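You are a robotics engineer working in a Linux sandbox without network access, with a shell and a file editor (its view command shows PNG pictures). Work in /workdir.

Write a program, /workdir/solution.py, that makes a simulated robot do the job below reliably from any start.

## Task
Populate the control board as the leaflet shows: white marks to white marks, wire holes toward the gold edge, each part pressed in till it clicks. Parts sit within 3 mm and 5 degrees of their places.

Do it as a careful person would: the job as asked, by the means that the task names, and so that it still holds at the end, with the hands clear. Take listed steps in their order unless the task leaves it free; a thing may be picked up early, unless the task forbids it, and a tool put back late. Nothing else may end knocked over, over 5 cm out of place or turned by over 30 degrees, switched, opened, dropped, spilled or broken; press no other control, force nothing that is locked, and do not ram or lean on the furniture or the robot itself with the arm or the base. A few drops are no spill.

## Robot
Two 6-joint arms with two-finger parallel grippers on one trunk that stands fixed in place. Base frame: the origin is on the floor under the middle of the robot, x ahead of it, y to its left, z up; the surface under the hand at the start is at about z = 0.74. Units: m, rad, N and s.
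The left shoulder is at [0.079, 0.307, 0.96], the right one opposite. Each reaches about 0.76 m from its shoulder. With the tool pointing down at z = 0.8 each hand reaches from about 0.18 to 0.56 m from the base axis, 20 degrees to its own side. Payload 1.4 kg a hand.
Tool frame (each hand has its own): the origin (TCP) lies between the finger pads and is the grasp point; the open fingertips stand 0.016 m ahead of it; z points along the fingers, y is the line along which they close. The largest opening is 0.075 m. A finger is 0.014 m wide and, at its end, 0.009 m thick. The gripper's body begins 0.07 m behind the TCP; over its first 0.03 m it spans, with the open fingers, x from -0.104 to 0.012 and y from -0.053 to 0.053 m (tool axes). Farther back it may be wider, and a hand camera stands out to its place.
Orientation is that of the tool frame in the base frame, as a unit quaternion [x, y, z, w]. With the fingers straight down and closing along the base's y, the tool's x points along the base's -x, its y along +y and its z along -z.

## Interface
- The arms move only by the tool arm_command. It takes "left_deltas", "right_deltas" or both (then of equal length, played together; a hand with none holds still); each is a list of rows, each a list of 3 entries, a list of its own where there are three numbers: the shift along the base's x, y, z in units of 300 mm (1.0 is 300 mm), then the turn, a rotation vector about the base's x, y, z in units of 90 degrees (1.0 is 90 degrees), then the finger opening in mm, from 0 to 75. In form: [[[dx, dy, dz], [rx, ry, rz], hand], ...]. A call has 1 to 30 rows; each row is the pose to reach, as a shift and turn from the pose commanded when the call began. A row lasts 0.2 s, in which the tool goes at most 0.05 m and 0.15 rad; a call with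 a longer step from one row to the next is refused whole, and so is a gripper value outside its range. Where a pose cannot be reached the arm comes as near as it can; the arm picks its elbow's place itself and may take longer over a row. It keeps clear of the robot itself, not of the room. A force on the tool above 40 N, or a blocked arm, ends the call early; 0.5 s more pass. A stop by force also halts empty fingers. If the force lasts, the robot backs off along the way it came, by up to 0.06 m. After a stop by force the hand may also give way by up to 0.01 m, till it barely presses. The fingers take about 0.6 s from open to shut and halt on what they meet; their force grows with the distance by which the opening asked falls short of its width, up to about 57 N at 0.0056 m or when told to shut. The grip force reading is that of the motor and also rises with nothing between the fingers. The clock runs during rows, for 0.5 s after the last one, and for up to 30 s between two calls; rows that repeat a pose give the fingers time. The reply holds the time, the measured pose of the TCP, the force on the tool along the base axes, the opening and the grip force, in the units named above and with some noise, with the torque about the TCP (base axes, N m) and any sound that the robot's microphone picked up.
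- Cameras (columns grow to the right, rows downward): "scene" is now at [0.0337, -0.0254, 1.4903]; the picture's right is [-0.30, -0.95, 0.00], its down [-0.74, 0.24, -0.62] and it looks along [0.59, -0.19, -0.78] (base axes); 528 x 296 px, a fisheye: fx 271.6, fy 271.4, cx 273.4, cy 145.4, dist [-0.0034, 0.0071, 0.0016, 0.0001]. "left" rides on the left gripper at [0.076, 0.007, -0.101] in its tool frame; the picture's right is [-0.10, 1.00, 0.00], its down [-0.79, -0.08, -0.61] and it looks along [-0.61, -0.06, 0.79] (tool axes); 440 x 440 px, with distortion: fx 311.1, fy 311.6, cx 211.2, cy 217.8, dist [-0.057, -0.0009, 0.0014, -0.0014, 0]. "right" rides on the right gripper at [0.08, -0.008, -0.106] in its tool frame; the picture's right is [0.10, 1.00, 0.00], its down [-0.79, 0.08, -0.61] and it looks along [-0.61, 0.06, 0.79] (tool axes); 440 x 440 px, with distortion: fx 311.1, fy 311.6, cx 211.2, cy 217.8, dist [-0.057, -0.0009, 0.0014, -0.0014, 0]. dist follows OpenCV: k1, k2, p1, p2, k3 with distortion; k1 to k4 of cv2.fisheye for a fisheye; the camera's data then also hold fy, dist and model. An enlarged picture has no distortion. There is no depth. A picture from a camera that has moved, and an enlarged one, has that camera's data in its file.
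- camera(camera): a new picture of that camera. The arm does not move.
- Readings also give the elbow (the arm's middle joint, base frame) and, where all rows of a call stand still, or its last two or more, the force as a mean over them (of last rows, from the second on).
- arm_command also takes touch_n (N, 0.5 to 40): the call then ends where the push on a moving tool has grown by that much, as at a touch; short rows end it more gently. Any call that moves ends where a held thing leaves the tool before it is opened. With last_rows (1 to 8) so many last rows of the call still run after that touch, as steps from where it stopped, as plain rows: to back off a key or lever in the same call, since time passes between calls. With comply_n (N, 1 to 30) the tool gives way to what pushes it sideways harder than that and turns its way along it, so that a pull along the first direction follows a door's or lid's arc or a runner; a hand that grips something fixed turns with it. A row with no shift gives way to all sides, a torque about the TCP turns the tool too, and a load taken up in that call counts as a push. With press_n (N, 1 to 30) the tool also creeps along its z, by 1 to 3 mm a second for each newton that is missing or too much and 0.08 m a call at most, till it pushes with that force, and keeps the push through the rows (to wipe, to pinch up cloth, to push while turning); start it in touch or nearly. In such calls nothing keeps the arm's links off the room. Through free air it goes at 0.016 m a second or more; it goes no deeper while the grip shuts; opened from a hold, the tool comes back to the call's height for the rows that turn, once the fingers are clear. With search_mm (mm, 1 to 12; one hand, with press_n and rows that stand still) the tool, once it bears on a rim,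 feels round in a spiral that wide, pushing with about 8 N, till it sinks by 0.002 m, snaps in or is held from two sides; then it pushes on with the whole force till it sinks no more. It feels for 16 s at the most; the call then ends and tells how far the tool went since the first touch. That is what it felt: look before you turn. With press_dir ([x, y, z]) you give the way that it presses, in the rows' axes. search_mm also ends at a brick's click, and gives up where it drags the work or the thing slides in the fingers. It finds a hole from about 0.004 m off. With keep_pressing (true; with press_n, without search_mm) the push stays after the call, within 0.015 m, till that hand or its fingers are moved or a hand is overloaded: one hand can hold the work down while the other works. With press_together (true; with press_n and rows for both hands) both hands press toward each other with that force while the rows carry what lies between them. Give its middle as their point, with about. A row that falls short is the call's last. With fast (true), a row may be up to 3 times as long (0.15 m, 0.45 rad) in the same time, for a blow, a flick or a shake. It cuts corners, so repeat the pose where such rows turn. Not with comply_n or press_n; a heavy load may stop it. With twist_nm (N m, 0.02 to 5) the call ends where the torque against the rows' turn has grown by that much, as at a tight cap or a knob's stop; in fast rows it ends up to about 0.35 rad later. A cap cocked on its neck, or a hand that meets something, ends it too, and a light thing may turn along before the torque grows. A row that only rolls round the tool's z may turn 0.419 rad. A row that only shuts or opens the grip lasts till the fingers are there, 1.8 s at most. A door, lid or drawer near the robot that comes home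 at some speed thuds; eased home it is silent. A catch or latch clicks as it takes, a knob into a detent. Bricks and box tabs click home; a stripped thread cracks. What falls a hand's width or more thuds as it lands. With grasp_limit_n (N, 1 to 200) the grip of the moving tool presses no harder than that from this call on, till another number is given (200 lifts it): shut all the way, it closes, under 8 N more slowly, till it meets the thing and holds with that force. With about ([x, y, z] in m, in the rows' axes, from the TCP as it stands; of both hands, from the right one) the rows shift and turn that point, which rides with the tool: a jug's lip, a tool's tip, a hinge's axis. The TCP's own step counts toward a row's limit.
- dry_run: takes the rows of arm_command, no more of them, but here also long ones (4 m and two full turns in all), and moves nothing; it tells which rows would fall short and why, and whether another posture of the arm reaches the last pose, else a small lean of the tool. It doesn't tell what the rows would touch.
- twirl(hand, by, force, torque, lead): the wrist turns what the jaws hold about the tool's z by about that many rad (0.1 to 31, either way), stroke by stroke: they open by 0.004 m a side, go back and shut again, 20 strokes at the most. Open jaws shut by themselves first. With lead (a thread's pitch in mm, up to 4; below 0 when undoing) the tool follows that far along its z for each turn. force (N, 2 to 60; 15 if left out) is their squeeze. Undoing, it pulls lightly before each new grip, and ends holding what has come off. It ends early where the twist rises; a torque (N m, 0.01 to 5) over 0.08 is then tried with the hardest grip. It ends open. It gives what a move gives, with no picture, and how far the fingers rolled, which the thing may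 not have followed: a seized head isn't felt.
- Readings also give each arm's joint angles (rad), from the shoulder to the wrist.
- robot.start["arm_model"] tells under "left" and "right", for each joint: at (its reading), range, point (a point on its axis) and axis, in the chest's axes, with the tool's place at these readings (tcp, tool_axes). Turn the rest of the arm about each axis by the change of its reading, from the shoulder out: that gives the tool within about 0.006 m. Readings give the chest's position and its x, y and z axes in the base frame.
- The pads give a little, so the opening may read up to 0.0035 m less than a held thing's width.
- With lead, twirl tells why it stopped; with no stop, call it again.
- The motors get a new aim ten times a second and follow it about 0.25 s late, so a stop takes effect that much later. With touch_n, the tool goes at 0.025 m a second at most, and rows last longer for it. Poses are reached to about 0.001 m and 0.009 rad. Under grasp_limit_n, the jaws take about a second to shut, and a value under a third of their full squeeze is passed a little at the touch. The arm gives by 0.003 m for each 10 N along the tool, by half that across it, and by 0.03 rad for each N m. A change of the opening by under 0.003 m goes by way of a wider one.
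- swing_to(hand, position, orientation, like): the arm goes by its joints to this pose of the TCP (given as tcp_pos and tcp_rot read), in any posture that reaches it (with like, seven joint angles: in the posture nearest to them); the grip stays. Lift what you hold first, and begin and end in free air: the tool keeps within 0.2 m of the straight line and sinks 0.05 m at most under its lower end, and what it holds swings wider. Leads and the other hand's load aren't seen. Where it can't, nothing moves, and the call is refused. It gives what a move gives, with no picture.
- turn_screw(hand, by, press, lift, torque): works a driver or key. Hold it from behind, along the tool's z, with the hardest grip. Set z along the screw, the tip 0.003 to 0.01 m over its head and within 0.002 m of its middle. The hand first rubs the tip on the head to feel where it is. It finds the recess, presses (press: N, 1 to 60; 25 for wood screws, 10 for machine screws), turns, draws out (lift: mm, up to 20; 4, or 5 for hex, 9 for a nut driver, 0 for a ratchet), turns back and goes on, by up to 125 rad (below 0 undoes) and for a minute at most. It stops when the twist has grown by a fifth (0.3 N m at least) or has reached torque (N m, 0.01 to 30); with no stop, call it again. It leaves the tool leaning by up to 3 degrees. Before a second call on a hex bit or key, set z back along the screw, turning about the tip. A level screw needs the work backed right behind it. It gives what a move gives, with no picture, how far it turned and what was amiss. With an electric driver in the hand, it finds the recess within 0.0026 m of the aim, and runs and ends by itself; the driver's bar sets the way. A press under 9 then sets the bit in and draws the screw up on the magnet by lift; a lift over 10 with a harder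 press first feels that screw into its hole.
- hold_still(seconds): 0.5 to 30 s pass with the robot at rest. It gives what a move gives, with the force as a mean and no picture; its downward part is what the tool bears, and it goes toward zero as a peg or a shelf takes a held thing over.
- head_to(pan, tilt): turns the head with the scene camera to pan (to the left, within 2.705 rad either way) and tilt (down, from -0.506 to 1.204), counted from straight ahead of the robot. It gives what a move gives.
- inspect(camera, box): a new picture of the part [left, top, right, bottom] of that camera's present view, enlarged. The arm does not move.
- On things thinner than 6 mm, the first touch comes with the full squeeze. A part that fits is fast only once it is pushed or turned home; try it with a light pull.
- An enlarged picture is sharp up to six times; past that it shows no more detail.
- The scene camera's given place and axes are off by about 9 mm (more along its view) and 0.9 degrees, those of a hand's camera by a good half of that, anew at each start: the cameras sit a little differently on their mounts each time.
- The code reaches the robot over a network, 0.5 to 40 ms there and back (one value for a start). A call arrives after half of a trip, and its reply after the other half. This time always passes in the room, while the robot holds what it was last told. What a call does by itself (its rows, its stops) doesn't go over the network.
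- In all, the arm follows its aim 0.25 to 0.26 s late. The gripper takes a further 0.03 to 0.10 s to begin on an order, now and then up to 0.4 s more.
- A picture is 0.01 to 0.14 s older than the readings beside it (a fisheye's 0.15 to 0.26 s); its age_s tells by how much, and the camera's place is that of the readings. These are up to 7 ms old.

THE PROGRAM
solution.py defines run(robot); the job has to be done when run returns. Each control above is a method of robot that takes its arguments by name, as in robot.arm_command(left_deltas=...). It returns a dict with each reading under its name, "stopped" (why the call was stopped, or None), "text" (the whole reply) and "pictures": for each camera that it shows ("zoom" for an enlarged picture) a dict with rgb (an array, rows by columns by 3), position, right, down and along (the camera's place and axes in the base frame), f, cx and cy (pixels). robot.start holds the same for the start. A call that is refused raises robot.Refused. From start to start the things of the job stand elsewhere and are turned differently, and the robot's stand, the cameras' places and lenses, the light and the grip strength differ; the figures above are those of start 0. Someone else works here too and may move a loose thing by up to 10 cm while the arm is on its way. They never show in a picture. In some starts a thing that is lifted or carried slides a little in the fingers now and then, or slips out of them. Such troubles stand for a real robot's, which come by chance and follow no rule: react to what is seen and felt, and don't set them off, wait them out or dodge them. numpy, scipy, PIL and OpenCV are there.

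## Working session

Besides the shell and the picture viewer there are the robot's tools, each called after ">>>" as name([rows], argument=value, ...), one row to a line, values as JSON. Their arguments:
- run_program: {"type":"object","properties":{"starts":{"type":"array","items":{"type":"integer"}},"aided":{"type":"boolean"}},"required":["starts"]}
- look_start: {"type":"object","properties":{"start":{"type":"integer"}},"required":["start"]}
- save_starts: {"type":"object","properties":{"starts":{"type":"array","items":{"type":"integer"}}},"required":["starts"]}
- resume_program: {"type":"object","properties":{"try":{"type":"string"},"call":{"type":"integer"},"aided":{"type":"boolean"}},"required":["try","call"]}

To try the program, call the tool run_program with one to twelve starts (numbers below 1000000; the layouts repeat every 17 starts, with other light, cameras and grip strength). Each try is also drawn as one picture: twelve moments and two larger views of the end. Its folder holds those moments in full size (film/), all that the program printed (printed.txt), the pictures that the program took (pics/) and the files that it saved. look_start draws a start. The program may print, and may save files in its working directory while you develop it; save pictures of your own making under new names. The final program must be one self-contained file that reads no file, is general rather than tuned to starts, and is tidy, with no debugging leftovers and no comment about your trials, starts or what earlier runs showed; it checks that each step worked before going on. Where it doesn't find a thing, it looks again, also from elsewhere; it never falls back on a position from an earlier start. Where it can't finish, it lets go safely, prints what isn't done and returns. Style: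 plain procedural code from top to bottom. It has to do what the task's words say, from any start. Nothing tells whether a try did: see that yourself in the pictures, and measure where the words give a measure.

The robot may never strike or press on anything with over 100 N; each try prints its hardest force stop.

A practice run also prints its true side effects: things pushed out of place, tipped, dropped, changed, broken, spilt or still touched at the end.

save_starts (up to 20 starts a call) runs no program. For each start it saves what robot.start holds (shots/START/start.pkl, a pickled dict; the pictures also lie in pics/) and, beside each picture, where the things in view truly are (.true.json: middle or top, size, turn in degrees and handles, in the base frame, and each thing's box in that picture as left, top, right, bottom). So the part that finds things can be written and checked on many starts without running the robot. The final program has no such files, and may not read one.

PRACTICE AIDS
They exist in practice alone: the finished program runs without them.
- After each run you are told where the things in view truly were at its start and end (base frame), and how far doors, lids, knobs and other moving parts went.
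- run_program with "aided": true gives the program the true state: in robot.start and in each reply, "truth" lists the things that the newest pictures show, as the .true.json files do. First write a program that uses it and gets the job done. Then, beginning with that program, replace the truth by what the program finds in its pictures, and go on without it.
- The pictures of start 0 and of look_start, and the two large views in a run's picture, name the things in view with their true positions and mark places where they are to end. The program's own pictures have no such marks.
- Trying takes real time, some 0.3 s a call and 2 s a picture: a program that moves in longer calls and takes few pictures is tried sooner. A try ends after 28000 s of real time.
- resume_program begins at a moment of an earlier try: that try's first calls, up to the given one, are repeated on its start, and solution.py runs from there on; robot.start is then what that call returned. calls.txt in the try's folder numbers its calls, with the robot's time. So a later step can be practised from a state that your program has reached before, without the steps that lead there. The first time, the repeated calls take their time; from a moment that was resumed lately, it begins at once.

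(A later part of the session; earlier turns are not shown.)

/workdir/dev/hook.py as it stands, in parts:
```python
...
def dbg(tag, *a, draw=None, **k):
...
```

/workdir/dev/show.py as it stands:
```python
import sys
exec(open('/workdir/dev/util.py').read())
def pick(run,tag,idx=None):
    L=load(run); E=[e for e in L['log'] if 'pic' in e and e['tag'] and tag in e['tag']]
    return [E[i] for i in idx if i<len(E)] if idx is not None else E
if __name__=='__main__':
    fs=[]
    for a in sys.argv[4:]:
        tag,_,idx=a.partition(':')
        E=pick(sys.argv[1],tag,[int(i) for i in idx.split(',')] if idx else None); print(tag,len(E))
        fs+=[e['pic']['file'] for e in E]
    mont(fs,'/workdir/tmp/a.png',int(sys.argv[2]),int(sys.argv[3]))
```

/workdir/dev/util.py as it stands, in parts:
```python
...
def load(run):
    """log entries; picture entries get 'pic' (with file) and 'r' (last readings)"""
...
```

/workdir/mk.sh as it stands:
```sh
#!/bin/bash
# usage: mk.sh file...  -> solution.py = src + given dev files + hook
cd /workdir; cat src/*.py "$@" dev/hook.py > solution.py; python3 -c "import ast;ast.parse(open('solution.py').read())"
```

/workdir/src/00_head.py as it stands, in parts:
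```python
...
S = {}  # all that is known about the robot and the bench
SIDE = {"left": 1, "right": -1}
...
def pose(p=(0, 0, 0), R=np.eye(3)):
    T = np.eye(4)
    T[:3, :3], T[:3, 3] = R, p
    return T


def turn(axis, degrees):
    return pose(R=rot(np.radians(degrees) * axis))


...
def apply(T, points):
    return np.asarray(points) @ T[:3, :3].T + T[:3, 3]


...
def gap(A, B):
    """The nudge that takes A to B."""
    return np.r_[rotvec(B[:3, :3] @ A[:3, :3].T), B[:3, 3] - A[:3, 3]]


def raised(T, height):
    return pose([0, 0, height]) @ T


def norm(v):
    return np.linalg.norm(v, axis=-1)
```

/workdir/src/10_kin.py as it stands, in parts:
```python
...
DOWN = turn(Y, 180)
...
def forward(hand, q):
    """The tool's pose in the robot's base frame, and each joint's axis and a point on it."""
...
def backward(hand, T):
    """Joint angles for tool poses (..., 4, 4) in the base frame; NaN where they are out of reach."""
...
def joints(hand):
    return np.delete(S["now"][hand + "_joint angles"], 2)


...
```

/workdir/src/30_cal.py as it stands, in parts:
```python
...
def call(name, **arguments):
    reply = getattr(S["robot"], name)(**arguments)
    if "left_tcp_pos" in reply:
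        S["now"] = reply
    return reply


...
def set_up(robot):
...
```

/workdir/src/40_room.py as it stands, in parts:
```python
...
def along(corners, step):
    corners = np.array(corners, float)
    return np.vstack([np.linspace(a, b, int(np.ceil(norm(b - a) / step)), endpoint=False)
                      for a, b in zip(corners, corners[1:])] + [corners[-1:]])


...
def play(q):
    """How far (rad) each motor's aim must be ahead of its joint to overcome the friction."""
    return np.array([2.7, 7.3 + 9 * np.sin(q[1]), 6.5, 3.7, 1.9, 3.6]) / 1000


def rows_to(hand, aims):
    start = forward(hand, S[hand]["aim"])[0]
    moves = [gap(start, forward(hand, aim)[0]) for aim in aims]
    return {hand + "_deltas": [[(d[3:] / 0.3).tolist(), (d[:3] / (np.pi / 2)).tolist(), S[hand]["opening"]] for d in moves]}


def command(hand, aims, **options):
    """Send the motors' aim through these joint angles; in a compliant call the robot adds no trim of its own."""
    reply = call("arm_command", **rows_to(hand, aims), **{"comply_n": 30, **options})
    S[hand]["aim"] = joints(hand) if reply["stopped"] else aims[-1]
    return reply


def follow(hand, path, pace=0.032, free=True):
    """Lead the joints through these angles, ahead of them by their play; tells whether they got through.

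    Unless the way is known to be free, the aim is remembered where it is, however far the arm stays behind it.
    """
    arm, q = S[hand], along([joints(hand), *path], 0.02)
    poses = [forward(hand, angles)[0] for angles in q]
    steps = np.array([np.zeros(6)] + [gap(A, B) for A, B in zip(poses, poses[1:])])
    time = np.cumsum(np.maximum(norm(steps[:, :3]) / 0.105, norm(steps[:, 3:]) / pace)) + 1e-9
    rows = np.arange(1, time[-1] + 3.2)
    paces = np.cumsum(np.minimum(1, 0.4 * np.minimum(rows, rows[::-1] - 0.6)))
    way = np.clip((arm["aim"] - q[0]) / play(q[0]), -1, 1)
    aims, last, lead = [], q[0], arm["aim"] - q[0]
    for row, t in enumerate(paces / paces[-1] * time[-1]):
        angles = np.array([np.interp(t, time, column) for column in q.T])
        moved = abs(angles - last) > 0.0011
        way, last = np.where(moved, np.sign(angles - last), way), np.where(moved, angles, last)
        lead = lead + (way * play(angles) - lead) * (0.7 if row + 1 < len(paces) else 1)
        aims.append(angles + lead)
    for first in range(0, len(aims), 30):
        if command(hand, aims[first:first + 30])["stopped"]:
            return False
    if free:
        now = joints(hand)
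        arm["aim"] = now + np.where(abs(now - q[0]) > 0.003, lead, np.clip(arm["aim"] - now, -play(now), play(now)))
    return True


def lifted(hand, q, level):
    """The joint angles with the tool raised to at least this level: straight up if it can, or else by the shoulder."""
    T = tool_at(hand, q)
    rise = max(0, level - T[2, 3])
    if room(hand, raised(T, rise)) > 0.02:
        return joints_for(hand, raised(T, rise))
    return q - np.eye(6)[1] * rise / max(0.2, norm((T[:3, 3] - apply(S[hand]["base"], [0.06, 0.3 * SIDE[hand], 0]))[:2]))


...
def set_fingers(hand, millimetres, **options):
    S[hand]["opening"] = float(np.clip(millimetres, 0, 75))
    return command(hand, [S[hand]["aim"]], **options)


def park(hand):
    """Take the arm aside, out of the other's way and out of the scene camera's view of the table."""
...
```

View /workdir/start0/pics/000_scene.png

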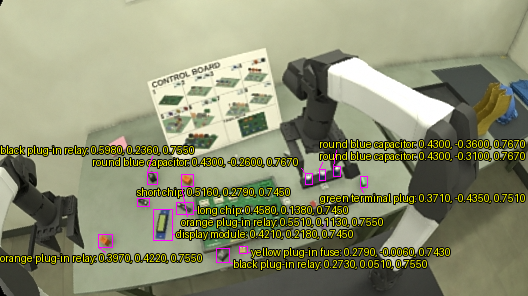

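```bash
cd /workdir; cat dev/exp4.py dev/exp5.py dev/exp6.py dev/ctl2.py dev/ctl4.py dev/fric1.py dev/util.py; cat runs/015*/dbg.txt | tail -50
```

```text
def resync(h): S[h]["aim"] = forward(h, joints(h))[0]
def touch(h, T, low):
    go(h, raised(T, low + 0.04)); go(h, raised(T, low + 0.012))
    A = S[h]["aim"]
    r = call("arm_command", **{h + "_deltas": [[[0, 0, -0.004 * i / 0.3], [0, 0, 0], S[h]["opening"]] for i in range(1, 14)]}, touch_n=5)
    resync(h)
    B = tool(h); note(T=B)
    print(S["tag"], "%.1f" % ((B[2, 3] - TABLE) * 1e3), "up in tool", B[2, :3], np.array(r[h + "_ft_force"]), np.array(r[h + "_ft_torque"]), r["stopped"])
    go(h, raised(T, low + 0.05))
def run(robot):
    start_up(robot, n=10, hands=("right",))
    h = "right"
    eye = S["scene"][:3, 3]
    P = apply(S["base"], [0.36, -0.16, 1.0])
    v = (P - eye) / norm(P - eye)
    go(h, ready(h))
    # side views
    for o in (20,):
        S[h]["opening"] = o
        for name, ax in (("x", 0), ("y", 1)):
            best = None
            for a in range(0, 360, 10):
                for s in (1, -1):
                    u = np.cross(v, Y); u /= norm(u); z = rot(v * np.radians(a)) @ u
                    R = np.c_[s * v, np.cross(z, s * v), z] if ax == 0 else np.c_[np.cross(s * v, z), s * v, z]
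                    T = pose(P, R)
                    if path_ok(h, T, 0.1) and (best is None or room(h, T) > best[0]): best = room(h, T), T
            if best is None: print("none", name); continue
            go(h, best[1])
            S["tag"] = "side" + name
            for back, rad in ((0, 0.03), (0.05, 0.08), (0.09, 0.16)):
                w = zoom("scene", apply(tool(h), [0, 0, -back]), rad); note(T=inv(tool(h)) @ S["scene"] @ inv(given_pose(S["now"]["pictures"]["scene"]) if False else np.eye(4)), tool=tool(h), given=w["given"])
            S["tag"] = None
            go(h, ready(h))
    P = apply(S["base"], [0.44, -0.43, 0.74])
    go(h, pose(P + [0, 0, 0.1]) @ ori(0))
    for o in (0, 20):
        S[h]["opening"] = o
        for t in (0, 10, 20, 30, 40, 45, 50, 55, 60):
            S["tag"] = "cam %d %d" % (o, t)
            touch(h, pose(P + [0.03, 0, 0]) @ ori(0, -t), 0.016 + max(0, t - 44) * 0.0024)
    go(h, pose(P + [0, 0, 0.1]) @ ori(0))
    for t in (0, 10, 20, 30, 35, 40, 45, 50):
        S["tag"] = "body %d" % t
        touch(h, pose(P + [0, -0.03, 0]) @ turn(X, -t) @ ori(90), 0.016 + max(0, t - 36) * 0.0024)
    for o in (0, 20):
        S[h]["opening"] = o
        for t in (15, 30, 45, 55):
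            S["tag"] = "side %d %d" % (o, t)
            touch(h, pose(P + [0, -0.03, 0]) @ turn(X, -t) @ ori(0), 0.026 + max(0, t - 40) * 0.001)
def resync(h): S[h]["aim"] = forward(h, joints(h))[0]
def touch(h, T, low):
    go(h, raised(T, low + 0.03)); go(h, raised(T, low + 0.012))
    A = S[h]["aim"]
    r = call("arm_command", **{h + "_deltas": [[[0, 0, -0.002 * i / 0.3], [0, 0, 0], S[h]["opening"]] for i in range(1, 28)]}, touch_n=5)
    resync(h)
    B = tool(h); note(T=B)
    r = call("arm_command", **{h + "_deltas": [[[0, 0, 0], [0, 0, 0], S[h]["opening"]]] * 8}, press_n=5, press_dir=[0, 0, -1])
    resync(h); C = tool(h)
    print(S["tag"], "%.1f %.1f" % ((B[2, 3] - TABLE) * 1e3, (C[2, 3] - TABLE) * 1e3), "up in tool", B[2, :3], np.array(r[h + "_ft_force"]), np.array(r[h + "_ft_torque"]), "lever", np.cross(r[h + "_ft_force"], r[h + "_ft_torque"]) / norm(r[h + "_ft_force"]) ** 2 * 1e3)
    go(h, raised(T, low + 0.04))
def run(robot):
    start_up(robot, n=10, hands=("right",))
    h = "right"
    go(h, ready(h))
    P = apply(S["base"], [0.42, -0.43, 0.74])
    go(h, pose(P + [0, 0, 0.1]) @ ori(0))
    for o, yaw in ((20, 90), (0, 60)):
        S[h]["opening"] = o
        for t in (0, 12, 18, 22, 26, 30, 34, 38, 42, 46):
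            S["tag"] = "body %d %d" % (o, t)
            touch(h, pose(P + [0, -0.03, 0]) @ turn(Z, yaw) @ ori(0, t), 0.016 + max(0, t - 30) * 0.0015)
    go(h, pose(P + [0, 0, 0.1]) @ ori(0))
    for t in (54, 57, 60, 65, 70):
        S["tag"] = "cam %d" % t
        touch(h, pose(P + [0.05, 0, 0]) @ ori(0, -t), 0.016 + max(0, t - 52) * 0.0024)
    print(S["now"]["text"])
def run(robot):
    set_up(robot)
    for h in SIDE: park(h)
    h = "right"
    play(h, rows_to(h, pose([0.34, -0.25, 0.9]) @ ori(0)))
    A = S[h]["aim"]; q0 = backward(h, A)
    rng = np.random.default_rng(0); out = []; shown = 0
    while len(out) < 400:
        y, z = rng.uniform(-0.5, 0.15), rng.choice([0.76, 0.8, 0.86])
        R = ori(rng.uniform(-170, 170), rng.uniform(-55, 40))
        Ts = np.array([pose([x, y, z]) @ R for x in np.arange(0.40, 0.1, -0.012)])
        q = backward(h, Ts); ok = np.nan_to_num(np.minimum(q - LOW, HIGH - q).min(-1), nan=-1) > 0.05
        if not ok.any(): continue
        a = ok.argmax(); n = np.argmin(np.r_[ok[a:], False]); Ts = Ts[a:a + n]
        if len(Ts) < 5 or Ts[-1][0, 3] > 0.27: continue
        lead = [forward(h, q0 + (q[a] - q0) * t)[0] for t in (0.25, 0.5, 0.75)]
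        rows = [[list(d[3:] / 0.3), list(d[:3] / (np.pi / 2)), 30] for d in (gap(A, T) for T in lead + list(Ts))]
        try: r = call("dry_run", right_deltas=rows)
        except robot.Refused as e: print("refused", e); continue
        out.append((Ts, r["text"]))
        if "body" in r["text"] and shown < 2 or len(out) == 1: shown += 1; print({k: v for k, v in r.items()})
    pickle.dump(out, open("dry.pkl", "wb"))
exec(open('/workdir/dev/vis.py').read())
def rawload(run): return pickle.load(open(glob.glob('/workdir/runs/'+run)[0]+'/log.pkl','rb'))
def rp(e,h): return pose(e[h+'_tcp_pos'],Rotation.from_quat(e[h+'_tcp_rot']).as_matrix())
D=rawload(sys.argv[1]); L=D['log']; h=sys.argv[2]
aim=rp(D['start'],h); t0=0; tag=None; ref=None
for e in L:
    if 'time' not in e: continue
    rows=e['args'].get(h+'_deltas',[]) if e['name']=='arm_command' else []
    if rows:
        r=rows[-1]; aim=nudge(aim,np.r_[np.array(r[1])*np.pi/2,np.array(r[0])*0.3])
    if e['tag']:
        if ref is None: ref=aim; q0=np.delete(e[h+'_joint angles'],2)
        if e['tag']!=tag: tag=e['tag']; print('--',tag)
        q=np.delete(e[h+'_joint angles'],2); g=gap(aim,rp(e,h))
        print('%3d r%-2d +%.1f'%(e['n'],len(rows),e['time']-t0-0.2*len(rows)),'aim %5.1f %5.1f %5.1f'%tuple(gap(ref,aim)[3:]*1e3),'| err %5.1f %5.1f %5.1f'%tuple(g[3:]*1e3),'| q-qaim',' '.join('%3d'%v for v in np.round((q-backward(h,aim))*1e3)),'| q',' '.join('%3d'%v for v in np.round((q-q0)*1e3)),'| F %5.1f %5.1f %5.1f'%tuple(e[h+'_ft_force']),'STOP' if e['stopped'] else '')
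    t0=e['time']
exec(open('/workdir/dev/vis.py').read())
def rp(e,h): return pose(e[h+'_tcp_pos'],Rotation.from_quat(e[h+'_tcp_rot']).as_matrix())
for f in sorted(glob.glob('/workdir/runs/'+sys.argv[1]+'/log.pkl')):
  D=pickle.load(open(f,'rb')); L=D['log']; print(f)
  for h in SIDE:
    aim=rp(D['start'],h); qp=np.delete(D['start'][h+'_joint angles'],2); groups=[]
    for e in L:
        rows=e['args'].get(h+'_deltas',[]) if e['name']=='arm_command' else []
        if not rows: continue
        r=rows[-1]; aim=nudge(aim,np.r_[np.array(r[1])*np.pi/2,np.array(r[0])*0.3])
        q=np.delete(e[h+'_joint angles'],2)
        if abs(q-qp).max()>0.3: groups.append([])
        else: groups[-1].append((backward(h,aim)-q,q-qp,q,len(rows)))
        qp=q
    for g in groups:
        if len(g)<5: continue
        O=np.array([x[0] for x in g])*1e3; M=np.array([x[1] for x in g])*1e3; q=g[0][2]
        s=''
        for j in range(6):
            p,m=O[M[:,j]>3,j],O[M[:,j]<-3,j]
            s+=' | %4.1f±%3.1f b%3.0f'%((p.mean()-m.mean())/2,np.r_[p-p.mean(),m-m.mean()].std(),(p.mean()+m.mean())/2) if len(p) and len(m) else ' |     -         '
        print(h[0],'q',np.round(q[1:4],1),s)
exec(open('/workdir/dev/cal1.py').read().split("if __name__")[0])
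src=open('/workdir/dev/base0.py').read();exec(src[src.index('def ik('):src.index('def margin')])
for (st,h),rows in D.items():
    E=[];T=[];dq=[];G=[]
    for r in rows[1:]:
        e=r['e']['r'];qc=ik(h,*e['cmd'][h]);p,R,P,A=fk(h,r['q'],True)
        J=np.r_[np.cross(A,p-P).T,A.T]
        E.append(qc-r['q']);T.append(J.T@np.r_[e[h+'_ft_force'],e[h+'_ft_torque']]);dq.append(r['dq']);G.append(r['g'])
    E,T,dq,G=map(np.array,(E,T,dq,G))
    print(st,h)
    o=[]
    for j in range(6):
        A=np.c_[E[:,j],np.ones(len(E))];c=np.linalg.lstsq(A,T[:,j],rcond=None)[0]
        big=np.abs(dq[:,j])>0.1
        A2=np.c_[np.sign(dq[big,j]),np.ones(big.sum())];c2=np.linalg.lstsq(A2,E[big,j],rcond=None)[0]
        o.append('k %.0f c %.2f r %.2f|db %.1f o %.1f r %.1f'%(c[0],c[1],(T[:,j]-A@c).std(),c2[0]*1e3,c2[1]*1e3,(E[big,j]-A2@c2).std()*1e3))
    print('  ','\n   '.join('   '.join(o[i:i+3]) for i in (0,3)))
import sys,glob,pickle,json,os
import numpy as np,cv2
from scipy.spatial.transform import Rotation as Rot
sys.path.insert(0,'/workdir/dev')
from mont import mont
np.set_printoptions(precision=4,suppress=True,linewidth=200)
def rv(v): return Rot.from_rotvec(v).as_matrix()
def lg(R): return Rot.from_matrix(R).as_rotvec()
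def load(run):
    """log entries; picture entries get 'pic' (with file) and 'r' (last readings)"""
    d=glob.glob('/workdir/runs/'+run)[0]
    L=pickle.load(open(d+'/log.pkl','rb'))
    fs=[f for f in sorted(glob.glob(d+'/pics/*.png'),key=lambda f:int(os.path.basename(f).split('_')[0])) if not os.path.basename(f).startswith('000_')]
    i=0;r=L['start']
    for e in L['log']:
        if 'left_tcp_pos' in e: r=e
        e['r']=r
        for c,p in e['pics'].items():
            e['pic']=dict(p,file=fs[i]);i+=1
    assert i==len(fs),(i,len(fs))
    return L
def img(p): return cv2.imread(p['file'])
def camof(p): return np.array([p['right'],p['down'],p['along']]).T,np.array(p['position'])cat: 'runs/015*/dbg.txt': No such file or directory
```

```bash
cd /workdir; python3 - <<'E'
import re
p='src/40_room.py'; s=open(p).read()
a=s.index('def rows_to'); b=s.index('def lifted')
s=s[:a]+'''def rows_to(hand, aims):
    """The rows that send the motors' aim through these joint angles; a turn may grow past half a circle."""
    start, spin, rows = forward(hand, S[hand]["aim"])[0], np.zeros(3), []
    for aim in aims:
        d = gap(start, forward(hand, aim)[0])
        spin = min(d[:3], d[:3] * (1 - 2 * np.pi / (norm(d[:3]) + 1e-9)), key=lambda other: norm(other - spin))
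        rows.append([(d[3:] / 0.3).tolist(), (spin / (np.pi / 2)).tolist(), S[hand]["opening"]])
    return {hand + "_deltas": rows}


def command(hand, aims, **options):
    """In a compliant call the robot adds no trim of its own to the aim."""
    reply = call("arm_command", **rows_to(hand, aims), comply_n=30, **options)
    S[hand]["aim"] = joints(hand) if reply["stopped"] else aims[-1]
    return not reply["stopped"]


def follow(hand, path, pace=0.032, free=True):
    """Lead the joints through these angles, ahead of them by their play; tells whether they got through.

    Unless the way is known to be free, the aim is remembered where it is, however far the arm stays behind it.
    """
    arm, q = S[hand], along([joints(hand), *path], 0.02)
    poses = [forward(hand, angles)[0] for angles in q]
    steps = np.array([np.zeros(6)] + [gap(A, B) for A, B in zip(poses, poses[1:])])
    time = np.cumsum(np.maximum(norm(steps[:, :3]) / 0.105, norm(steps[:, 3:]) / pace)) + 1e-9
    rows = np.arange(1, time[-1] + 3.2)
    paces = np.cumsum(np.minimum(1, 0.4 * np.minimum(rows, rows[::-1] - 0.6)))
    way = np.clip((arm["aim"] - q[0]) / play(q[0]), -1, 1)
    aims, last, lead = [], q[0], arm["aim"] - q[0]
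    for row, t in enumerate(paces / paces[-1] * time[-1]):
        angles = np.array([np.interp(t, time, column) for column in q.T])
        moved = abs(angles - last) > 0.0011
        way, last = np.where(moved, np.sign(angles - last), way), np.where(moved, angles, last)
        lead = lead + (way * play(angles) - lead) * (0.7 if row + 1 < len(paces) else 1)
        aims.append(angles + lead)
    if not all(command(hand, aims[first:first + 25]) for first in range(0, len(aims), 25)):
        return False
    if free:
        now = joints(hand)
        arm["aim"] = now + np.where(abs(now - q[0]) > 0.003, lead, np.clip(arm["aim"] - now, -play(now), play(now)))
    return True


'''+s[b:]
open(p,'w').write(s)
E
cat > dev/exp8.py <<'E'
def run(robot):
    set_up(robot)
    for hand in SIDE: park(hand)
    hand = "right"
    rng = np.random.default_rng(0); out = []
    set_fingers(hand, 0)
    kp = np.array([80, 80, 80, 40, 10, 10.])
    for yaw, tilt, x in ((0, 0, 0.36), (0, -35, 0.42), (80, -35, 0.36), (-80, 15, 0.33)):
        T = pose([x, -0.50, 0.755]) @ turn(Z, yaw) @ turn(Y, tilt) @ DOWN
        follow(hand, [backward(hand, raised(T, 0.1)), backward(hand, raised(T, 0.03))])
        follow(hand, [backward(hand, raised(T, -0.015))], 0.006, free=False)
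        q0 = joints(hand); a0 = S[hand]["aim"]
        T0, axes, points = forward(hand, q0); tip = apply(T0, [0, 0, 0.0155])
        J = np.cross(axes, tip - points)
        for i in range(22):
            f = [0, 5, 10, 15, 20, 10][i] if i < 6 else rng.uniform(5, 22)
            F = f * np.r_[rng.uniform(-0.3, 0.3, 2) * (i >= 6), -1]
            a = a0 + J @ F / kp + (rng.normal(0, 0.02, 6) * [0, 0, 0, 0, 0, 1] if i >= 6 else 0)
            old = S[hand]["aim"]
            command(hand, [old + (a - old) * s for s in (0.33, 0.66, 1, 1)])
            q = joints(hand)
            out.append((yaw, tilt, S[hand]["aim"], q, S["now"][hand + "_ft_force"], S["now"][hand + "_ft_torque"], F))
            dbg("p", yaw, tilt, F=F, felt=np.array(S["now"][hand + "_ft_force"]), moved=gap(T0, forward(hand, q)[0]) * 1e3, stop=S["now"]["stopped"])
        command(hand, [S[hand]["aim"] + (a0 - S[hand]["aim"]) * s for s in (0.5, 1)])
        follow(hand, [backward(hand, raised(T, 0.1))])
    pickle.dump(out, open("stiff.pkl", "wb"))
E
./mk.sh dev/exp8.py; python3 - <<'E'
import pickle
L=pickle.load(open('/workdir/tmp/layouts.pkl','rb'))
print(type(L), L[6] if not isinstance(L,dict) else L[6])
E
```

```text
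<class 'dict'> {'board': (0.34, 0.12), 'things': [{'name': 'long chip', 'centre': [0.429, 0.459, 0.745], 'size': [0.052, 0.016, 0.01], 'yaw': -145.0, 'tilt': 0, 'foot_top_z': [0.74, 0.75], 'box': [418, 157, 441, 192]}, {'name': 'short chip', 'centre': [0.261, 0.429, 0.745], 'size': [0.037, 0.016, 0.01], 'yaw': -34.0, 'tilt': 0, 'foot_top_z': [0.74, 0.75]}, {'name': 'round blue capacitor', 'centre': [0.38, -0.11, 0.767], 'size': [0.046, 0.018, 0.018], 'yaw': -144.0, 'tilt': 90, 'foot_top_z': [0.744, 0.79], 'box': [-20, 152, 9, 179]}, {'name': 'round blue capacitor', 'centre': [0.38, -0.16, 0.767], 'size': [0.046, 0.018, 0.018], 'yaw': -144.0, 'tilt': 90, 'foot_top_z': [0.744, 0.79]}, {'name': 'round blue capacitor', 'centre': [0.38, -0.21, 0.767], 'size': [0.046, 0.018, 0.018], 'yaw': -144.0, 'tilt': 90, 'foot_top_z': [0.744, 0.79]}, {'name': 'black plug-in relay', 'centre': [0.244, 0.322, 0.755], 'size': [0.028, 0.021, 0.03], 'yaw': -75.0, 'tilt': 0, 'foot_top_z': [0.74, 0.769], 'box': [354, 3, 395, 40]}, {'name': 'orange plug-in relay', 'centre': [0.537, 0.508, 0.755], 'size': [0.028, 0.021, 0.03], 'yaw': 77.0, 'tilt': 0, 'foot_top_z': [0.74, 0.769], 'box': [422, 226, 450, 249]}, {'name': 'black plug-in relay', 'centre': [0.545, 0.228, 0.755], 'size': [0.028, 0.021, 0.03], 'yaw': 7.0, 'tilt': 0, 'foot_top_z': [0.74, 0.769], 'box': [251, 233, 266, 257]}, {'name': 'red plug-in fuse', 'centre': [0.223, -0.067, 0.743], 'size': [0.019, 0.006, 0.02], 'yaw': -164.0, 'tilt': 90, 'foot_top_z': [0.74, 0.746], 'box': [-22, 1, -4, 27]}, {'name': 'yellow plug-in fuse', 'centre': [0.205, 0.006, 0.743], 'size': [0.019, 0.006, 0.02], 'yaw': 100.0, 'tilt': 90, 'foot_top_z': [0.74, 0.746], 'box': [30, -17, 57, 2]}, {'name': 'purple plug-in fuse', 'centre': [0.247, -0.202, 0.743], 'size':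 [0.019, 0.006, 0.02], 'yaw': -61.0, 'tilt': 90, 'foot_top_z': [0.74, 0.746]}, {'name': 'green terminal plug', 'centre': [0.536, -0.001, 0.751], 'size': [0.032, 0.015, 0.022], 'yaw': -86.0, 'tilt': 0, 'foot_top_z': [0.74, 0.762]}, {'name': 'grey terminal plug', 'centre': [0.218, -0.245, 0.751], 'size': [0.022, 0.015, 0.022], 'yaw': -81.0, 'tilt': 0, 'foot_top_z': [0.74, 0.762]}, {'name': 'white spacer', 'centre': [0.392, -0.065, 0.754], 'size': [0.012, 0.012, 0.029], 'yaw': -77.0, 'tilt': 0, 'foot_top_z': [0.74, 0.769], 'box': [30, 155, 47, 172]}, {'name': 'white spacer', 'centre': [0.421, -0.25, 0.754], 'size': [0.012, 0.012, 0.029], 'yaw': 81.0, 'tilt': 0, 'foot_top_z': [0.74, 0.769]}, {'name': 'display module', 'centre': [0.478, 0.359, 0.745], 'size': [0.1, 0.032, 0.011], 'yaw': -102.0, 'tilt': 0, 'foot_top_z': [0.74, 0.751], 'box': [317, 188, 386, 217]}, {'name': 'orange plug-in relay', 'centre': [0.639, 0.35, 0.755], 'size': [0.028, 0.021, 0.03], 'yaw': -122.0, 'tilt': 0, 'foot_top_z': [0.74, 0.769]}]}
```

>>> run_program(starts=[6,23])

```text
start 6: the program ran to its end; ended at 121 s after 81 calls; force stops 0; side effects: none; picture: runs/020_start6/film.png
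truly, at the start (base frame, m): long chip middle [0.429, 0.459, 0.745], turned -145.0 degrees; short chip middle [0.261, 0.429, 0.745], turned -34.0 degrees; round blue capacitor middle [0.38, -0.11, 0.767], turned -144.0 degrees; round blue capacitor middle [0.38, -0.16, 0.767], turned -144.0 degrees; round blue capacitor middle [0.38, -0.21, 0.767], turned -144.0 degrees; black plug-in relay middle [0.244, 0.322, 0.755], turned -75.0 degrees; orange plug-in relay middle [0.537, 0.508, 0.755], turned 77.0 degrees; black plug-in relay middle [0.545, 0.228, 0.755], turned 7.0 degrees; red plug-in fuse middle [0.223, -0.067, 0.743], turned -164.0 degrees; yellow plug-in fuse middle [0.205, 0.006, 0.743], turned 100.0 degrees; purple plug-in fuse middle [0.247, -0.202, 0.743], turned -61.0 degrees; green terminal plug middle [0.536, -0.001, 0.751], turned -86.0 degrees; grey terminal plug middle [0.218, -0.245, 0.751], turned -81.0 degrees; white spacer middle [0.392, -0.065, 0.754], turned -77.0 degrees; white spacer middle [0.421, -0.25, 0.754], turned 81.0 degrees; display module middle [0.478, 0.359, 0.745], turned -102.0 degrees
truly, at the end (base frame, m): long chip middle [0.429, 0.459, 0.745], turned -145.0 degrees; short chip middle [0.261, 0.429, 0.745], turned -34.0 degrees; round blue capacitor middle [0.38, -0.11, 0.767], turned -144.0 degrees; round blue capacitor middle [0.38, -0.16, 0.767], turned -144.0 degrees; round blue capacitor middle [0.38, -0.21, 0.767], turned -144.0 degrees; black plug-in relay middle [0.244, 0.322, 0.755], turned -75.0 degrees; orange plug-in relay middle [0.537, 0.508, 0.755], turned 77.0 degrees; orange plug-in relay middle [0.639, 0.35, 0.755], turned -122.0 degrees; black plug-in relay middle [0.545, 0.228, 0.755],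 turned 7.0 degrees; red plug-in fuse middle [0.223, -0.067, 0.743], turned -164.0 degrees; yellow plug-in fuse middle [0.205, 0.006, 0.743], turned 100.0 degrees; purple plug-in fuse middle [0.247, -0.202, 0.743], turned -61.0 degrees; green terminal plug middle [0.536, -0.001, 0.751], turned -86.0 degrees; grey terminal plug middle [0.218, -0.245, 0.751], turned -81.0 degrees; white spacer middle [0.392, -0.065, 0.754], turned -77.0 degrees; display module middle [0.478, 0.359, 0.745], turned -102.0 degrees
Traceback (most recent call last):
  File "solution.py", line 1512, in run
    _run(robot)
    ~~~~^^^^^^^
  File "solution.py", line 1488, in run
    follow(hand, [backward(hand, raised(T, 0.1))])
    ~~~~~~^^^^^^^^^^^^^^^^^^^^^^^^^^^^^^^^^^^^^^^^
  File "solution.py", line 977, in follow
    if not all(command(hand, aims[first:first + 25]) for first in range(0, len(aims), 25)):
           ~~~^^^^^^^^^^^^^^^^^^^^^^^^^^^^^^^^^^^^^^^^^^^^^^^^^^^^^^^^^^^^^^^^^^^^^^^^^^^^
  File "solution.py", line 977, in <genexpr>
    if not all(command(hand, aims[first:first + 25]) for first in range(0, len(aims), 25)):
               ~~~~~~~^^^^^^^^^^^^^^^^^^^^^^^^^^^^^^
  File "solution.py", line 953, in command
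    reply = call("arm_command", **rows_to(hand, aims), comply_n=30, **options)
  File "solution.py", line 1497, in call
    r = _call(name, **k)
  File "solution.py", line 749, in call
    reply = getattr(S["robot"], name)(**arguments)
Refused: row 1 steps farther than a row can; nothing moved

start 23: the program ran to its end; ended at 119 s after 81 calls; force stops 0; side effects: none; picture: runs/020_start23/film.png
truly, at the start (base frame, m): long chip middle [0.429, 0.459, 0.745], turned -145.0 degrees; short chip middle [0.261, 0.429, 0.745], turned -34.0 degrees; round blue capacitor middle [0.38, -0.11, 0.767], turned -144.0 degrees; round blue capacitor middle [0.38, -0.16, 0.767], turned -144.0 degrees; round blue capacitor middle [0.38, -0.21, 0.767], turned -144.0 degrees; black plug-in relay middle [0.244, 0.322, 0.755], turned -75.0 degrees; orange plug-in relay middle [0.537, 0.508, 0.755], turned 77.0 degrees; orange plug-in relay middle [0.639, 0.35, 0.755], turned -122.0 degrees; black plug-in relay middle [0.545, 0.228, 0.755], turned 7.0 degrees; red plug-in fuse middle [0.223, -0.067, 0.743], turned -164.0 degrees; yellow plug-in fuse middle [0.205, 0.006, 0.743], turned 100.0 degrees; purple plug-in fuse middle [0.247, -0.202, 0.743], turned -61.0 degrees; green terminal plug middle [0.536, -0.001, 0.751], turned -86.0 degrees; grey terminal plug middle [0.218, -0.245, 0.751], turned -81.0 degrees; white spacer middle [0.392, -0.065, 0.754], turned -77.0 degrees; white spacer middle [0.421, -0.25, 0.754], turned 81.0 degrees
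truly, at the end (base frame, m): long chip middle [0.429, 0.459, 0.745], turned -145.0 degrees; short chip middle [0.261, 0.429, 0.745], turned -34.0 degrees; round blue capacitor middle [0.38, -0.11, 0.767], turned -144.0 degrees; round blue capacitor middle [0.38, -0.16, 0.767], turned -144.0 degrees; round blue capacitor middle [0.38, -0.21, 0.767], turned -144.0 degrees; black plug-in relay middle [0.244, 0.322, 0.755], turned -75.0 degrees; orange plug-in relay middle [0.537, 0.508, 0.755], turned 77.0 degrees; orange plug-in relay middle [0.639, 0.35, 0.755], turned -122.0 degrees; black plug-in relay middle [0.545, 0.228, 0.755], turned 7.0 degrees; red plug-in fuse middle [0.223, -0.067, 0.743], turned -164.0 degrees; yellow plug-in fuse middle [0.205, 0.006, 0.743], turned 100.0 degrees; purple plug-in fuse middle [0.247, -0.202, 0.743], turned -61.0 degrees; green terminal plug middle [0.536, -0.001, 0.751], turned -86.0 degrees; grey terminal plug middle [0.218, -0.245, 0.751], turned -81.0 degrees; white spacer middle [0.392, -0.065, 0.754], turned -77.0 degrees; display module middle [0.478, 0.359, 0.745], turned -102.0 degrees
Traceback (most recent call last):
  File "solution.py", line 1512, in run
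    _run(robot)
    ~~~~^^^^^^^
  File "solution.py", line 1488, in run
    follow(hand, [backward(hand, raised(T, 0.1))])
    ~~~~~~^^^^^^^^^^^^^^^^^^^^^^^^^^^^^^^^^^^^^^^^
  File "solution.py", line 977, in follow
    if not all(command(hand, aims[first:first + 25]) for first in range(0, len(aims), 25)):
           ~~~^^^^^^^^^^^^^^^^^^^^^^^^^^^^^^^^^^^^^^^^^^^^^^^^^^^^^^^^^^^^^^^^^^^^^^^^^^^^
  File "solution.py", line 977, in <genexpr>
    if not all(command(hand, aims[first:first + 25]) for first in range(0, len(aims), 25)):
               ~~~~~~~^^^^^^^^^^^^^^^^^^^^^^^^^^^^^^
  File "solution.py", line 953, in command
    reply = call("arm_command", **rows_to(hand, aims), comply_n=30, **options)
  File "solution.py", line 1497, in call
    r = _call(name, **k)
  File "solution.py", line 749, in call
    reply = getattr(S["robot"], name)(**arguments)
Refused: row 1 steps farther than a row can; nothing moved
```

```bash
cd /workdir; cat runs/020_start6/dbg.txt | cut -c1-150 | awk 'NR<=8 || (NR>22 && NR<=32) || (NR>44 && NR<54)'; cat > dev/stiff.py <<'E'
exec(open('/workdir/dev/vis.py').read())
def rp(e,h): return pose(e[h+'_tcp_pos'],Rotation.from_quat(e[h+'_tcp_rot']).as_matrix())
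h='right'
for f in sorted(glob.glob('/workdir/runs/020*/log.pkl')):
    L=pickle.load(open(f,'rb'))['log']
    lines=[l.split() for l in open(f.replace('log.pkl','dbg.txt'))]
    G={}
    for l in lines:
        n=int(l[0]); e=L[n-1]; aim=L[n]['arms'][h]['aim']
        q=np.delete(e[h+'_joint angles'],2); T,ax,pt=forward(h,q); J=np.c_[np.cross(ax,T[:3,3]-pt),ax]
        G.setdefault((l[2],l[3]),[]).append((aim-q,-J@np.r_[e[h+'_ft_force'],e[h+'_ft_torque']]))
    for k,v in G.items():
        v=np.array(v); s=''
        for j in range(6):
            A=np.c_[v[:,0,j],np.ones(len(v))]; c=np.linalg.lstsq(A,v[:,1,j],rcond=None)[0]
            s+=' | k %5.1f c %5.2f r %.2f sd %.2f'%(c[0],c[1],(v[:,1,j]-A@c).std(),v[:,1,j].std())
        print(k,s)
E
python3 dev/stiff.py
```

```text
6 p 0 0 F=[ 0. -0. -0.] felt=[-0.5  0.5  0.7] moved=[0. 0. 0. 0. 0. 0.] stop=None
7 p 0 0 F=[-0. -0. -5.] felt=[-1.3  0.6  0.8] moved=[ 18.8  20.3  -0.1  -7.    5.2 -10.9] stop=None
8 p 0 0 F=[  0.   0. -10.] felt=[-0.6 -0.6  4.8] moved=[ 24.9  24.8  -0.2  -8.1   6.5 -13.2] stop=None
9 p 0 0 F=[  0.   0. -15.] felt=[-1.2  0.   9.2] moved=[ 36.8  27.1  -2.4  -9.2   8.1 -14.4] stop=None
10 p 0 0 F=[  0.   0. -20.] felt=[-0.3 -2.2 13.8] moved=[ 44.6  22.5  -3.6  -9.    8.4 -15.3] stop=None
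11 p 0 0 F=[  0.  -0. -10.] felt=[-1.3  0.5  5.7] moved=[ 40.8  20.   -3.5  -8.4   7.6 -13.9] stop=None
12 p 0 0 F=[ -5.5   2.7 -19.6] felt=[-0.2 -1.  16.8] moved=[ 47.4  17.3  -7.7 -10.9   8.9 -15.4] stop=None
13 p 0 0 F=[ 0.7  0.6 -7.1] felt=[-1.9  0.3  4. ] moved=[ 39.9  12.5  -3.5  -8.2   8.1 -14.3] stop=None
32 p 0 -35 F=[-0. -0. -0.] felt=[-0.3 -0.8  0. ] moved=[0. 0. 0. 0. 0. 0.] stop=None
33 p 0 -35 F=[-0. -0. -5.] felt=[ 1.  -1.1  1.3] moved=[  8.9  22.9  -3.9  -7.6   3.4 -10.5] stop=None
34 p 0 -35 F=[  0.   0. -10.] felt=[ 0.9 -1.6  1.6] moved=[  3.5  54.6 -15.6 -16.6   3.6 -21.1] stop=None
35 p 0 -35 F=[ -0.  -0. -15.] felt=[ 1.3 -2.2  8.2] moved=[ -0.4  66.3 -22.8 -19.9   3.5 -25.2] stop=None
36 p 0 -35 F=[  0.   0. -20.] felt=[-1.2 -1.2 13.9] moved=[ -0.7  68.9 -25.8 -21.4   3.1 -26.4] stop=None
37 p 0 -35 F=[  0.  -0. -10.] felt=[-0.1 -1.2  0.7] moved=[  2.9  66.5 -21.4 -19.7   3.9 -25.1] stop=None
38 p 0 -35 F=[ -2.4  -4.2 -21.9] felt=[ 1.1  2.6 17.3] moved=[-16.3  73.4 -29.5 -23.3  -0.1 -26.4] stop=None
39 p 0 -35 F=[ -3.   -4.2 -19.6] felt=[ 1.   2.6 13.2] moved=[-11.2  76.5 -48.9 -23.9  -0.3 -26.6] stop=None
40 p 0 -35 F=[ -2.7   0.2 -14.8] felt=[ 1.8 -1.4  8.4] moved=[ -5.1  70.8 -40.3 -21.9   1.7 -25.4] stop=None
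41 p 0 -35 F=[  1.2  -2.3 -21.6] felt=[-0.8 -0.2 13.1] moved=[ -8.2  73.2 -43.5 -22.3   1.1 -26.1] stop=None
58 p 80 -35 F=[-0.  0. -0.] felt=[-0.9  0.7  0.9] moved=[-1.2 -1.  -0.8  0.3 -0.3 -0.1] stop=None
59 p 80 -35 F=[-0. -0. -5.] felt=[0.1 0.3 0.6] moved=[ 4.3 22.7  6.4 -5.7  3.7 -9.2] stop=None
60 p 80 -35 F=[  0.   0. -10.] felt=[-0.4  0.4  1.4] moved=[  8.1  55.   12.1 -13.6   6.3 -18. ] stop=None
61 p 80 -35 F=[ -0.   0. -15.] felt=[-0.4  0.6  0.5] moved=[ 10.8  94.7  22.3 -23.7  10.4 -27.8] stop=None
62 p 80 -35 F=[ -0.   0. -20.] felt=[-0.2 -1.   1.1] moved=[  9.9 125.6  32.9 -31.9  13.8 -35.8] stop=None
63 p 80 -35 F=[ -0.  -0. -10.] felt=[ 0.1  0.7 -0.2] moved=[ 12.3  76.2  22.7 -16.8   9.8 -27. ] stop=None
64 p 80 -35 F=[ -1.4  -1.7 -16.5] felt=[ 0.5 -0.1  0.5] moved=[-12.4 130.2  36.1 -31.6   7.6 -33.9] stop=None
65 p 80 -35 F=[  0.6  -3.1 -18.4] felt=[0.5 0.2 0.1] moved=[-15.1 127.2  37.9 -30.4   7.4 -34.9] stop=None
66 p 80 -35 F=[-1.   0.3 -6.3] felt=[ 0.5 -0.5 -1.4] moved=[ 26.8  82.    8.5 -16.1  12.3 -21. ] stop=None
('0', '0')  | k  91.8 c  0.06 r 0.30 sd 0.71 | k  76.5 c -0.36 r 0.47 sd 2.02 | k  74.6 c  0.02 r 0.36 sd 1.19 | k  12.2 c -0.11 r 0.23 sd 0.33 | k   9.1 c  0.02 r 0.11 sd 0.29 | k   7.7 c -0.01 r 0.04 sd 0.11
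('0', '-35')  | k  80.1 c -0.03 r 0.23 sd 1.03 | k  81.0 c -0.33 r 0.34 sd 2.03 | k  79.8 c  0.36 r 0.28 sd 1.13 | k  10.9 c -0.24 r 0.16 sd 0.34 | k   8.5 c  0.03 r 0.09 sd 0.37 | k   7.9 c -0.02 r 0.05 sd 0.16
('80', '-35')  | k  -3.1 c -0.06 r 0.21 sd 0.21 | k   3.0 c -0.86 r 0.19 sd 0.20 | k   4.5 c -0.28 r 0.32 sd 0.33 | k -10.3 c -2.45 r 0.25 sd 0.26 | k   5.4 c -0.01 r 0.10 sd 0.11 | k  -0.0 c -0.02 r 0.05 sd 0.05
('0', '0')  | k  84.5 c -0.09 r 0.25 sd 0.63 | k  76.4 c -0.20 r 0.57 sd 2.01 | k  74.5 c -0.09 r 0.45 sd 1.29 | k  12.6 c -0.09 r 0.25 sd 0.34 | k   9.7 c  0.04 r 0.09 sd 0.29 | k   6.8 c -0.02 r 0.05 sd 0.10
('0', '-35')  | k  71.5 c  0.13 r 0.25 sd 0.92 | k  83.5 c -0.13 r 0.45 sd 2.09 | k  73.6 c -0.41 r 0.35 sd 1.08 | k   9.2 c  0.02 r 0.20 sd 0.32 | k   8.0 c  0.02 r 0.11 sd 0.36 | k   6.4 c -0.00 r 0.05 sd 0.14
('80', '-35')  | k  -5.7 c -0.12 r 0.20 sd 0.21 | k  12.3 c -3.26 r 0.20 sd 0.28 | k  -5.1 c  0.39 r 0.31 sd 0.32 | k  -7.9 c -1.88 r 0.20 sd 0.21 | k   6.8 c -0.02 r 0.11 sd 0.12 | k   0.3 c  0.06 r 0.05 sd 0.05
```

```bash
cd /workdir; python3 - <<'E'
exec(open('/workdir/dev/vis.py').read())
L=pickle.load(open('runs/020_start6/log.pkl','rb'))['log']; h='right'
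for e in L:
    if e['n'] in (3,4,5,6,7,8,28,29,30,31,32,33,34,35,54,55,56,57,58,59) :
        aim=L[e['n']]['arms'][h]['aim']; print(e['n'],len(e['args'].get('right_deltas',[])),e[h+'_tcp_pos'],forward(h,aim)[0][:3,3].round(4),np.round((aim-np.delete(e[h+'_joint angles'],2))*1e3),e[h+'_ft_force'],[l for l in e['text'].split('\n') if not any(l.startswith(x) for x in('time','left','right','chest','head'))])
E
```

```text
3 1 [0.1392, -0.5599, 0.9987] [ 0.1377 -0.5582  1.0005] [-3. -8.  4.  3.  2. -4.] [0.2, -1.0, 0.2] []
4 17 [0.3598, -0.4993, 0.7852] [ 0.357  -0.4958  0.7795] [ 3. 13.  6. -4. -2. -4.] [-1.0, -0.6, 0.1] []
5 10 [0.3592, -0.502, 0.7403] [ 0.3551 -0.4988  0.7343] [-0. 15.  6. -7. -0.  2.] [0.0, -0.5, 0.8] []
6 4 [0.3591, -0.502, 0.7402] [ 0.3551 -0.4988  0.7343] [-0. 15.  6. -7. -0.  2.] [-0.5, 0.5, 0.7] []
7 4 [0.3509, -0.4942, 0.7295] [ 0.3495 -0.4933  0.7255] [-0. 12.  0.  0. -6.  2.] [-1.3, 0.6, 0.8] []
8 4 [0.3493, -0.4934, 0.7277] [ 0.3437 -0.4877  0.7169] [ -0.  26.  10.  -4. -14.   2.] [-0.6, -0.6, 4.8] []
28 2 [0.3536, -0.4966, 0.7292] [ 0.3551 -0.4988  0.7343] [  2. -15.  -1.   2.  13.  15.] [0.0, 0.3, -0.6] []
29 7 [0.3603, -0.4997, 0.8557] [ 0.3642 -0.5002  0.8604] [  3. -12.  -6.   4.   2.   4.] [1.5, -0.9, -2.4] []
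30 11 [0.4179, -0.5011, 0.7841] [ 0.4135 -0.4994  0.7798] [-3. 12.  6. -4. -2.  4.] [0.0, -1.1, 2.0] []
31 10 [0.4204, -0.4994, 0.7392] [ 0.4167 -0.4959  0.734 ] [  1.   9.  13. -15.  -5.  -1.] [0.9, 0.3, 1.4] []
32 4 [0.4204, -0.4993, 0.7391] [ 0.4167 -0.4959  0.734 ] [  1.   9.  13. -15.  -5.  -1.] [-0.3, -0.8, 0.0] []
33 4 [0.4121, -0.4954, 0.7293] [ 0.4029 -0.49    0.72  ] [ 2. 13. 14.  7.  5. -1.] [1.0, -1.1, 1.3] []
34 4 [0.402, -0.4967, 0.7188] [ 0.3887 -0.4838  0.7069] [ 4. 16. 18. 28. -3.  0.] [0.9, -1.6, 1.6] []
35 4 [0.3989, -0.4951, 0.7131] [ 0.374  -0.4773  0.6947] [ 4. 32. 28. 46.  1. -2.] [1.3, -2.2, 8.2] []
54 2 [0.4136, -0.4974, 0.7287] [ 0.4167 -0.4959  0.734 ] [  6. -17.   2.  -2.  -2.  -1.] [0.8, -1.8, -2.4] []
55 7 [0.4208, -0.4993, 0.8548] [ 0.4236 -0.5001  0.8593] [  3. -10.  -6.   4.  -2.  -4.] [0.2, -1.1, -1.2] []
56 19 [0.3635, -0.5037, 0.851] [ 0.362  -0.5025  0.8455] [-3. 13.  6. -4. -2. -4.] [-1.3, 2.7, -0.5] []
57 21 [0.3641, -0.5039, 0.8485] [ 0.3562 -0.4974  0.7343] [ -21.  254.   92. -251.  -18. -174.] [-1.0, 1.3, -0.2] []
58 4 [0.3646, -0.5035, 0.8484] [ 0.3562 -0.4974  0.7343] [ -21.  254.   92. -249.  -18. -175.] [-0.9, 0.7, 0.9] []
59 4 [0.3583, -0.5001, 0.8388] [ 0.3472 -0.4947  0.7244] [ -24.  267.   76. -241.   -5. -175.] [0.1, 0.3, 0.6] []
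```

```bash
cd /workdir; python3 - <<'E'
exec(open('/workdir/dev/vis.py').read())
L=pickle.load(open('runs/020_start6/log.pkl','rb'))['log']; h='right'
for n in (56,57):
    e=L[n-1]; print(e['text']); print({k:v for k,v in e.items() if k not in ('text','arms','args','scene') and not k.startswith(('left','right'))}); print(np.round([np.r_[np.array(r[0])*300,np.array(r[1])*90] for r in e['args']['right_deltas']],1)[::3])
E
```

```text
time: 90.6
left_tcp_pos: [0.1395, 0.5632, 0.9989]
left_tcp_rot: [-0.608, 0.794, 0.002, 0.0]
left_ft_force: [-0.5, -0.8, -0.1]
left_ft_torque: [0.03, 0.02, 0.04]
left_finger_gap: 0.0751
left_finger_force: 0.1
left_joint angles: [-1.278, 0.178, 0.0, 1.555, 1.408, 1.574, 0.03]
left_elbow: [0.0784, 0.3649, 1.2219]
right_tcp_pos: [0.3635, -0.5037, 0.851]
right_tcp_rot: [-0.569, 0.775, 0.174, 0.211]
right_ft_force: [-1.3, 2.7, -0.5]
right_ft_torque: [-0.07, -0.02, -0.01]
right_finger_gap: 0.0001
right_finger_force: 36.4
right_joint angles: [-0.71, 0.611, 0.0, 1.56, 1.239, 1.08, -2.046]
right_elbow: [0.1883, -0.4134, 1.1747]
right hand out of reach, approached as far as the arm can: row 15 (row 15: joint 6 at its end (1 is at the shoulder); short by 0.005 m and 0.087 rad)
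right joints allow a turn about the tool's z of: [4.189, 0.0]
chest position: [0.0002, 0.0002, 0.9596]
chest axes: [[1.0, 0.0, 0.0], [0.0, 1.0, 0.0], [0.0, 0.0, 1.0]]
head pan, tilt: [0.307, 1.157]
{'stopped': None, 'time': 90.6, 'chest position': [0.0002, 0.0002, 0.9596], 'chest axes': [[1.0, 0.0, 0.0], [0.0, 1.0, 0.0], [0.0, 0.0, 1.0]], 'head pan, tilt': [0.307, 1.157], 'pics': {}, 'name': 'arm_command', 'real': 1.4713428020477295, 'n': 56, 'tag': None}
[[ -4.5  -1.7  -7.1  -0.1   1.6   1.8]
 [-22.2  -8.4 -16.7  -2.5   7.3  16.6]
 [-37.6 -12.2 -20.4  -3.3  10.5  33.5]
 [-49.9 -12.  -19.9  -2.7  10.4  50.7]
 [-58.9  -7.3 -14.9  -1.    6.4  67.4]
 [-64.4   0.1 -27.8   0.7   0.4  79.8]
 [-66.7   2.1 -80.    0.9   0.4  79.8]]
time: 91.5
left_tcp_pos: [0.1395, 0.5632, 0.9989]
left_tcp_rot: [-0.608, 0.794, 0.002, 0.0]
left_ft_force: [0.7, 0.5, 0.1]
left_ft_torque: [-0.01, 0.05, 0.01]
left_finger_gap: 0.0751
left_finger_force: 0.0
left_joint angles: [-1.278, 0.178, 0.0, 1.555, 1.408, 1.574, 0.03]
left_elbow: [0.0784, 0.3649, 1.2219]
right_tcp_pos: [0.3641, -0.5039, 0.8485]
right_tcp_rot: [-0.569, 0.775, 0.176, 0.213]
right_ft_force: [-1.0, 1.3, -0.2]
right_ft_torque: [-0.01, 0.05, -0.06]
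right_finger_gap: 0.0001
right_finger_force: 36.0
right_joint angles: [-0.71, 0.62, 0.0, 1.56, 1.236, 1.077, -2.047]
right_elbow: [0.1936, -0.4128, 1.177]
right hand out of reach, approached as far as the arm can: row 2 (row 2: joint 6 at its end (1 is at the shoulder); short by 0.002 m and 0.0 rad)
right joints allow a turn about the tool's z of: [4.189, 0.0]
chest position: [0.0002, 0.0002, 0.9596]
chest axes: [[1.0, 0.0, 0.0], [0.0, 1.0, 0.0], [0.0, 0.0, 1.0]]
head pan, tilt: [0.307, 1.157]
{'stopped': None, 'time': 91.5, 'chest position': [0.0002, 0.0002, 0.9596], 'chest axes': [[1.0, 0.0, 0.0], [0.0, 1.0, 0.0], [0.0, 0.0, 1.0]], 'head pan, tilt': [0.307, 1.157], 'pics': {}, 'name': 'arm_command', 'real': 0.7442727088928223, 'n': 57, 'tag': None}
[[   0.2   -0.2   -2.1    0.    -0.1    0.1]
 [   0.9   -0.9  -18.7    0.4   -0.4    1.2]
 [   1.    -1.   -36.5    0.9   -0.7    2.3]
 [   0.5   -0.6  -54.3    1.4   -1.1    3.3]
 [  -0.8    0.5  -72.1    1.8   -1.5    4.4]
 [  -2.6    2.2  -89.8    2.3   -1.9    5.5]
 [  -5.1    4.5 -107.1    2.8   -2.3    6.5]]
```

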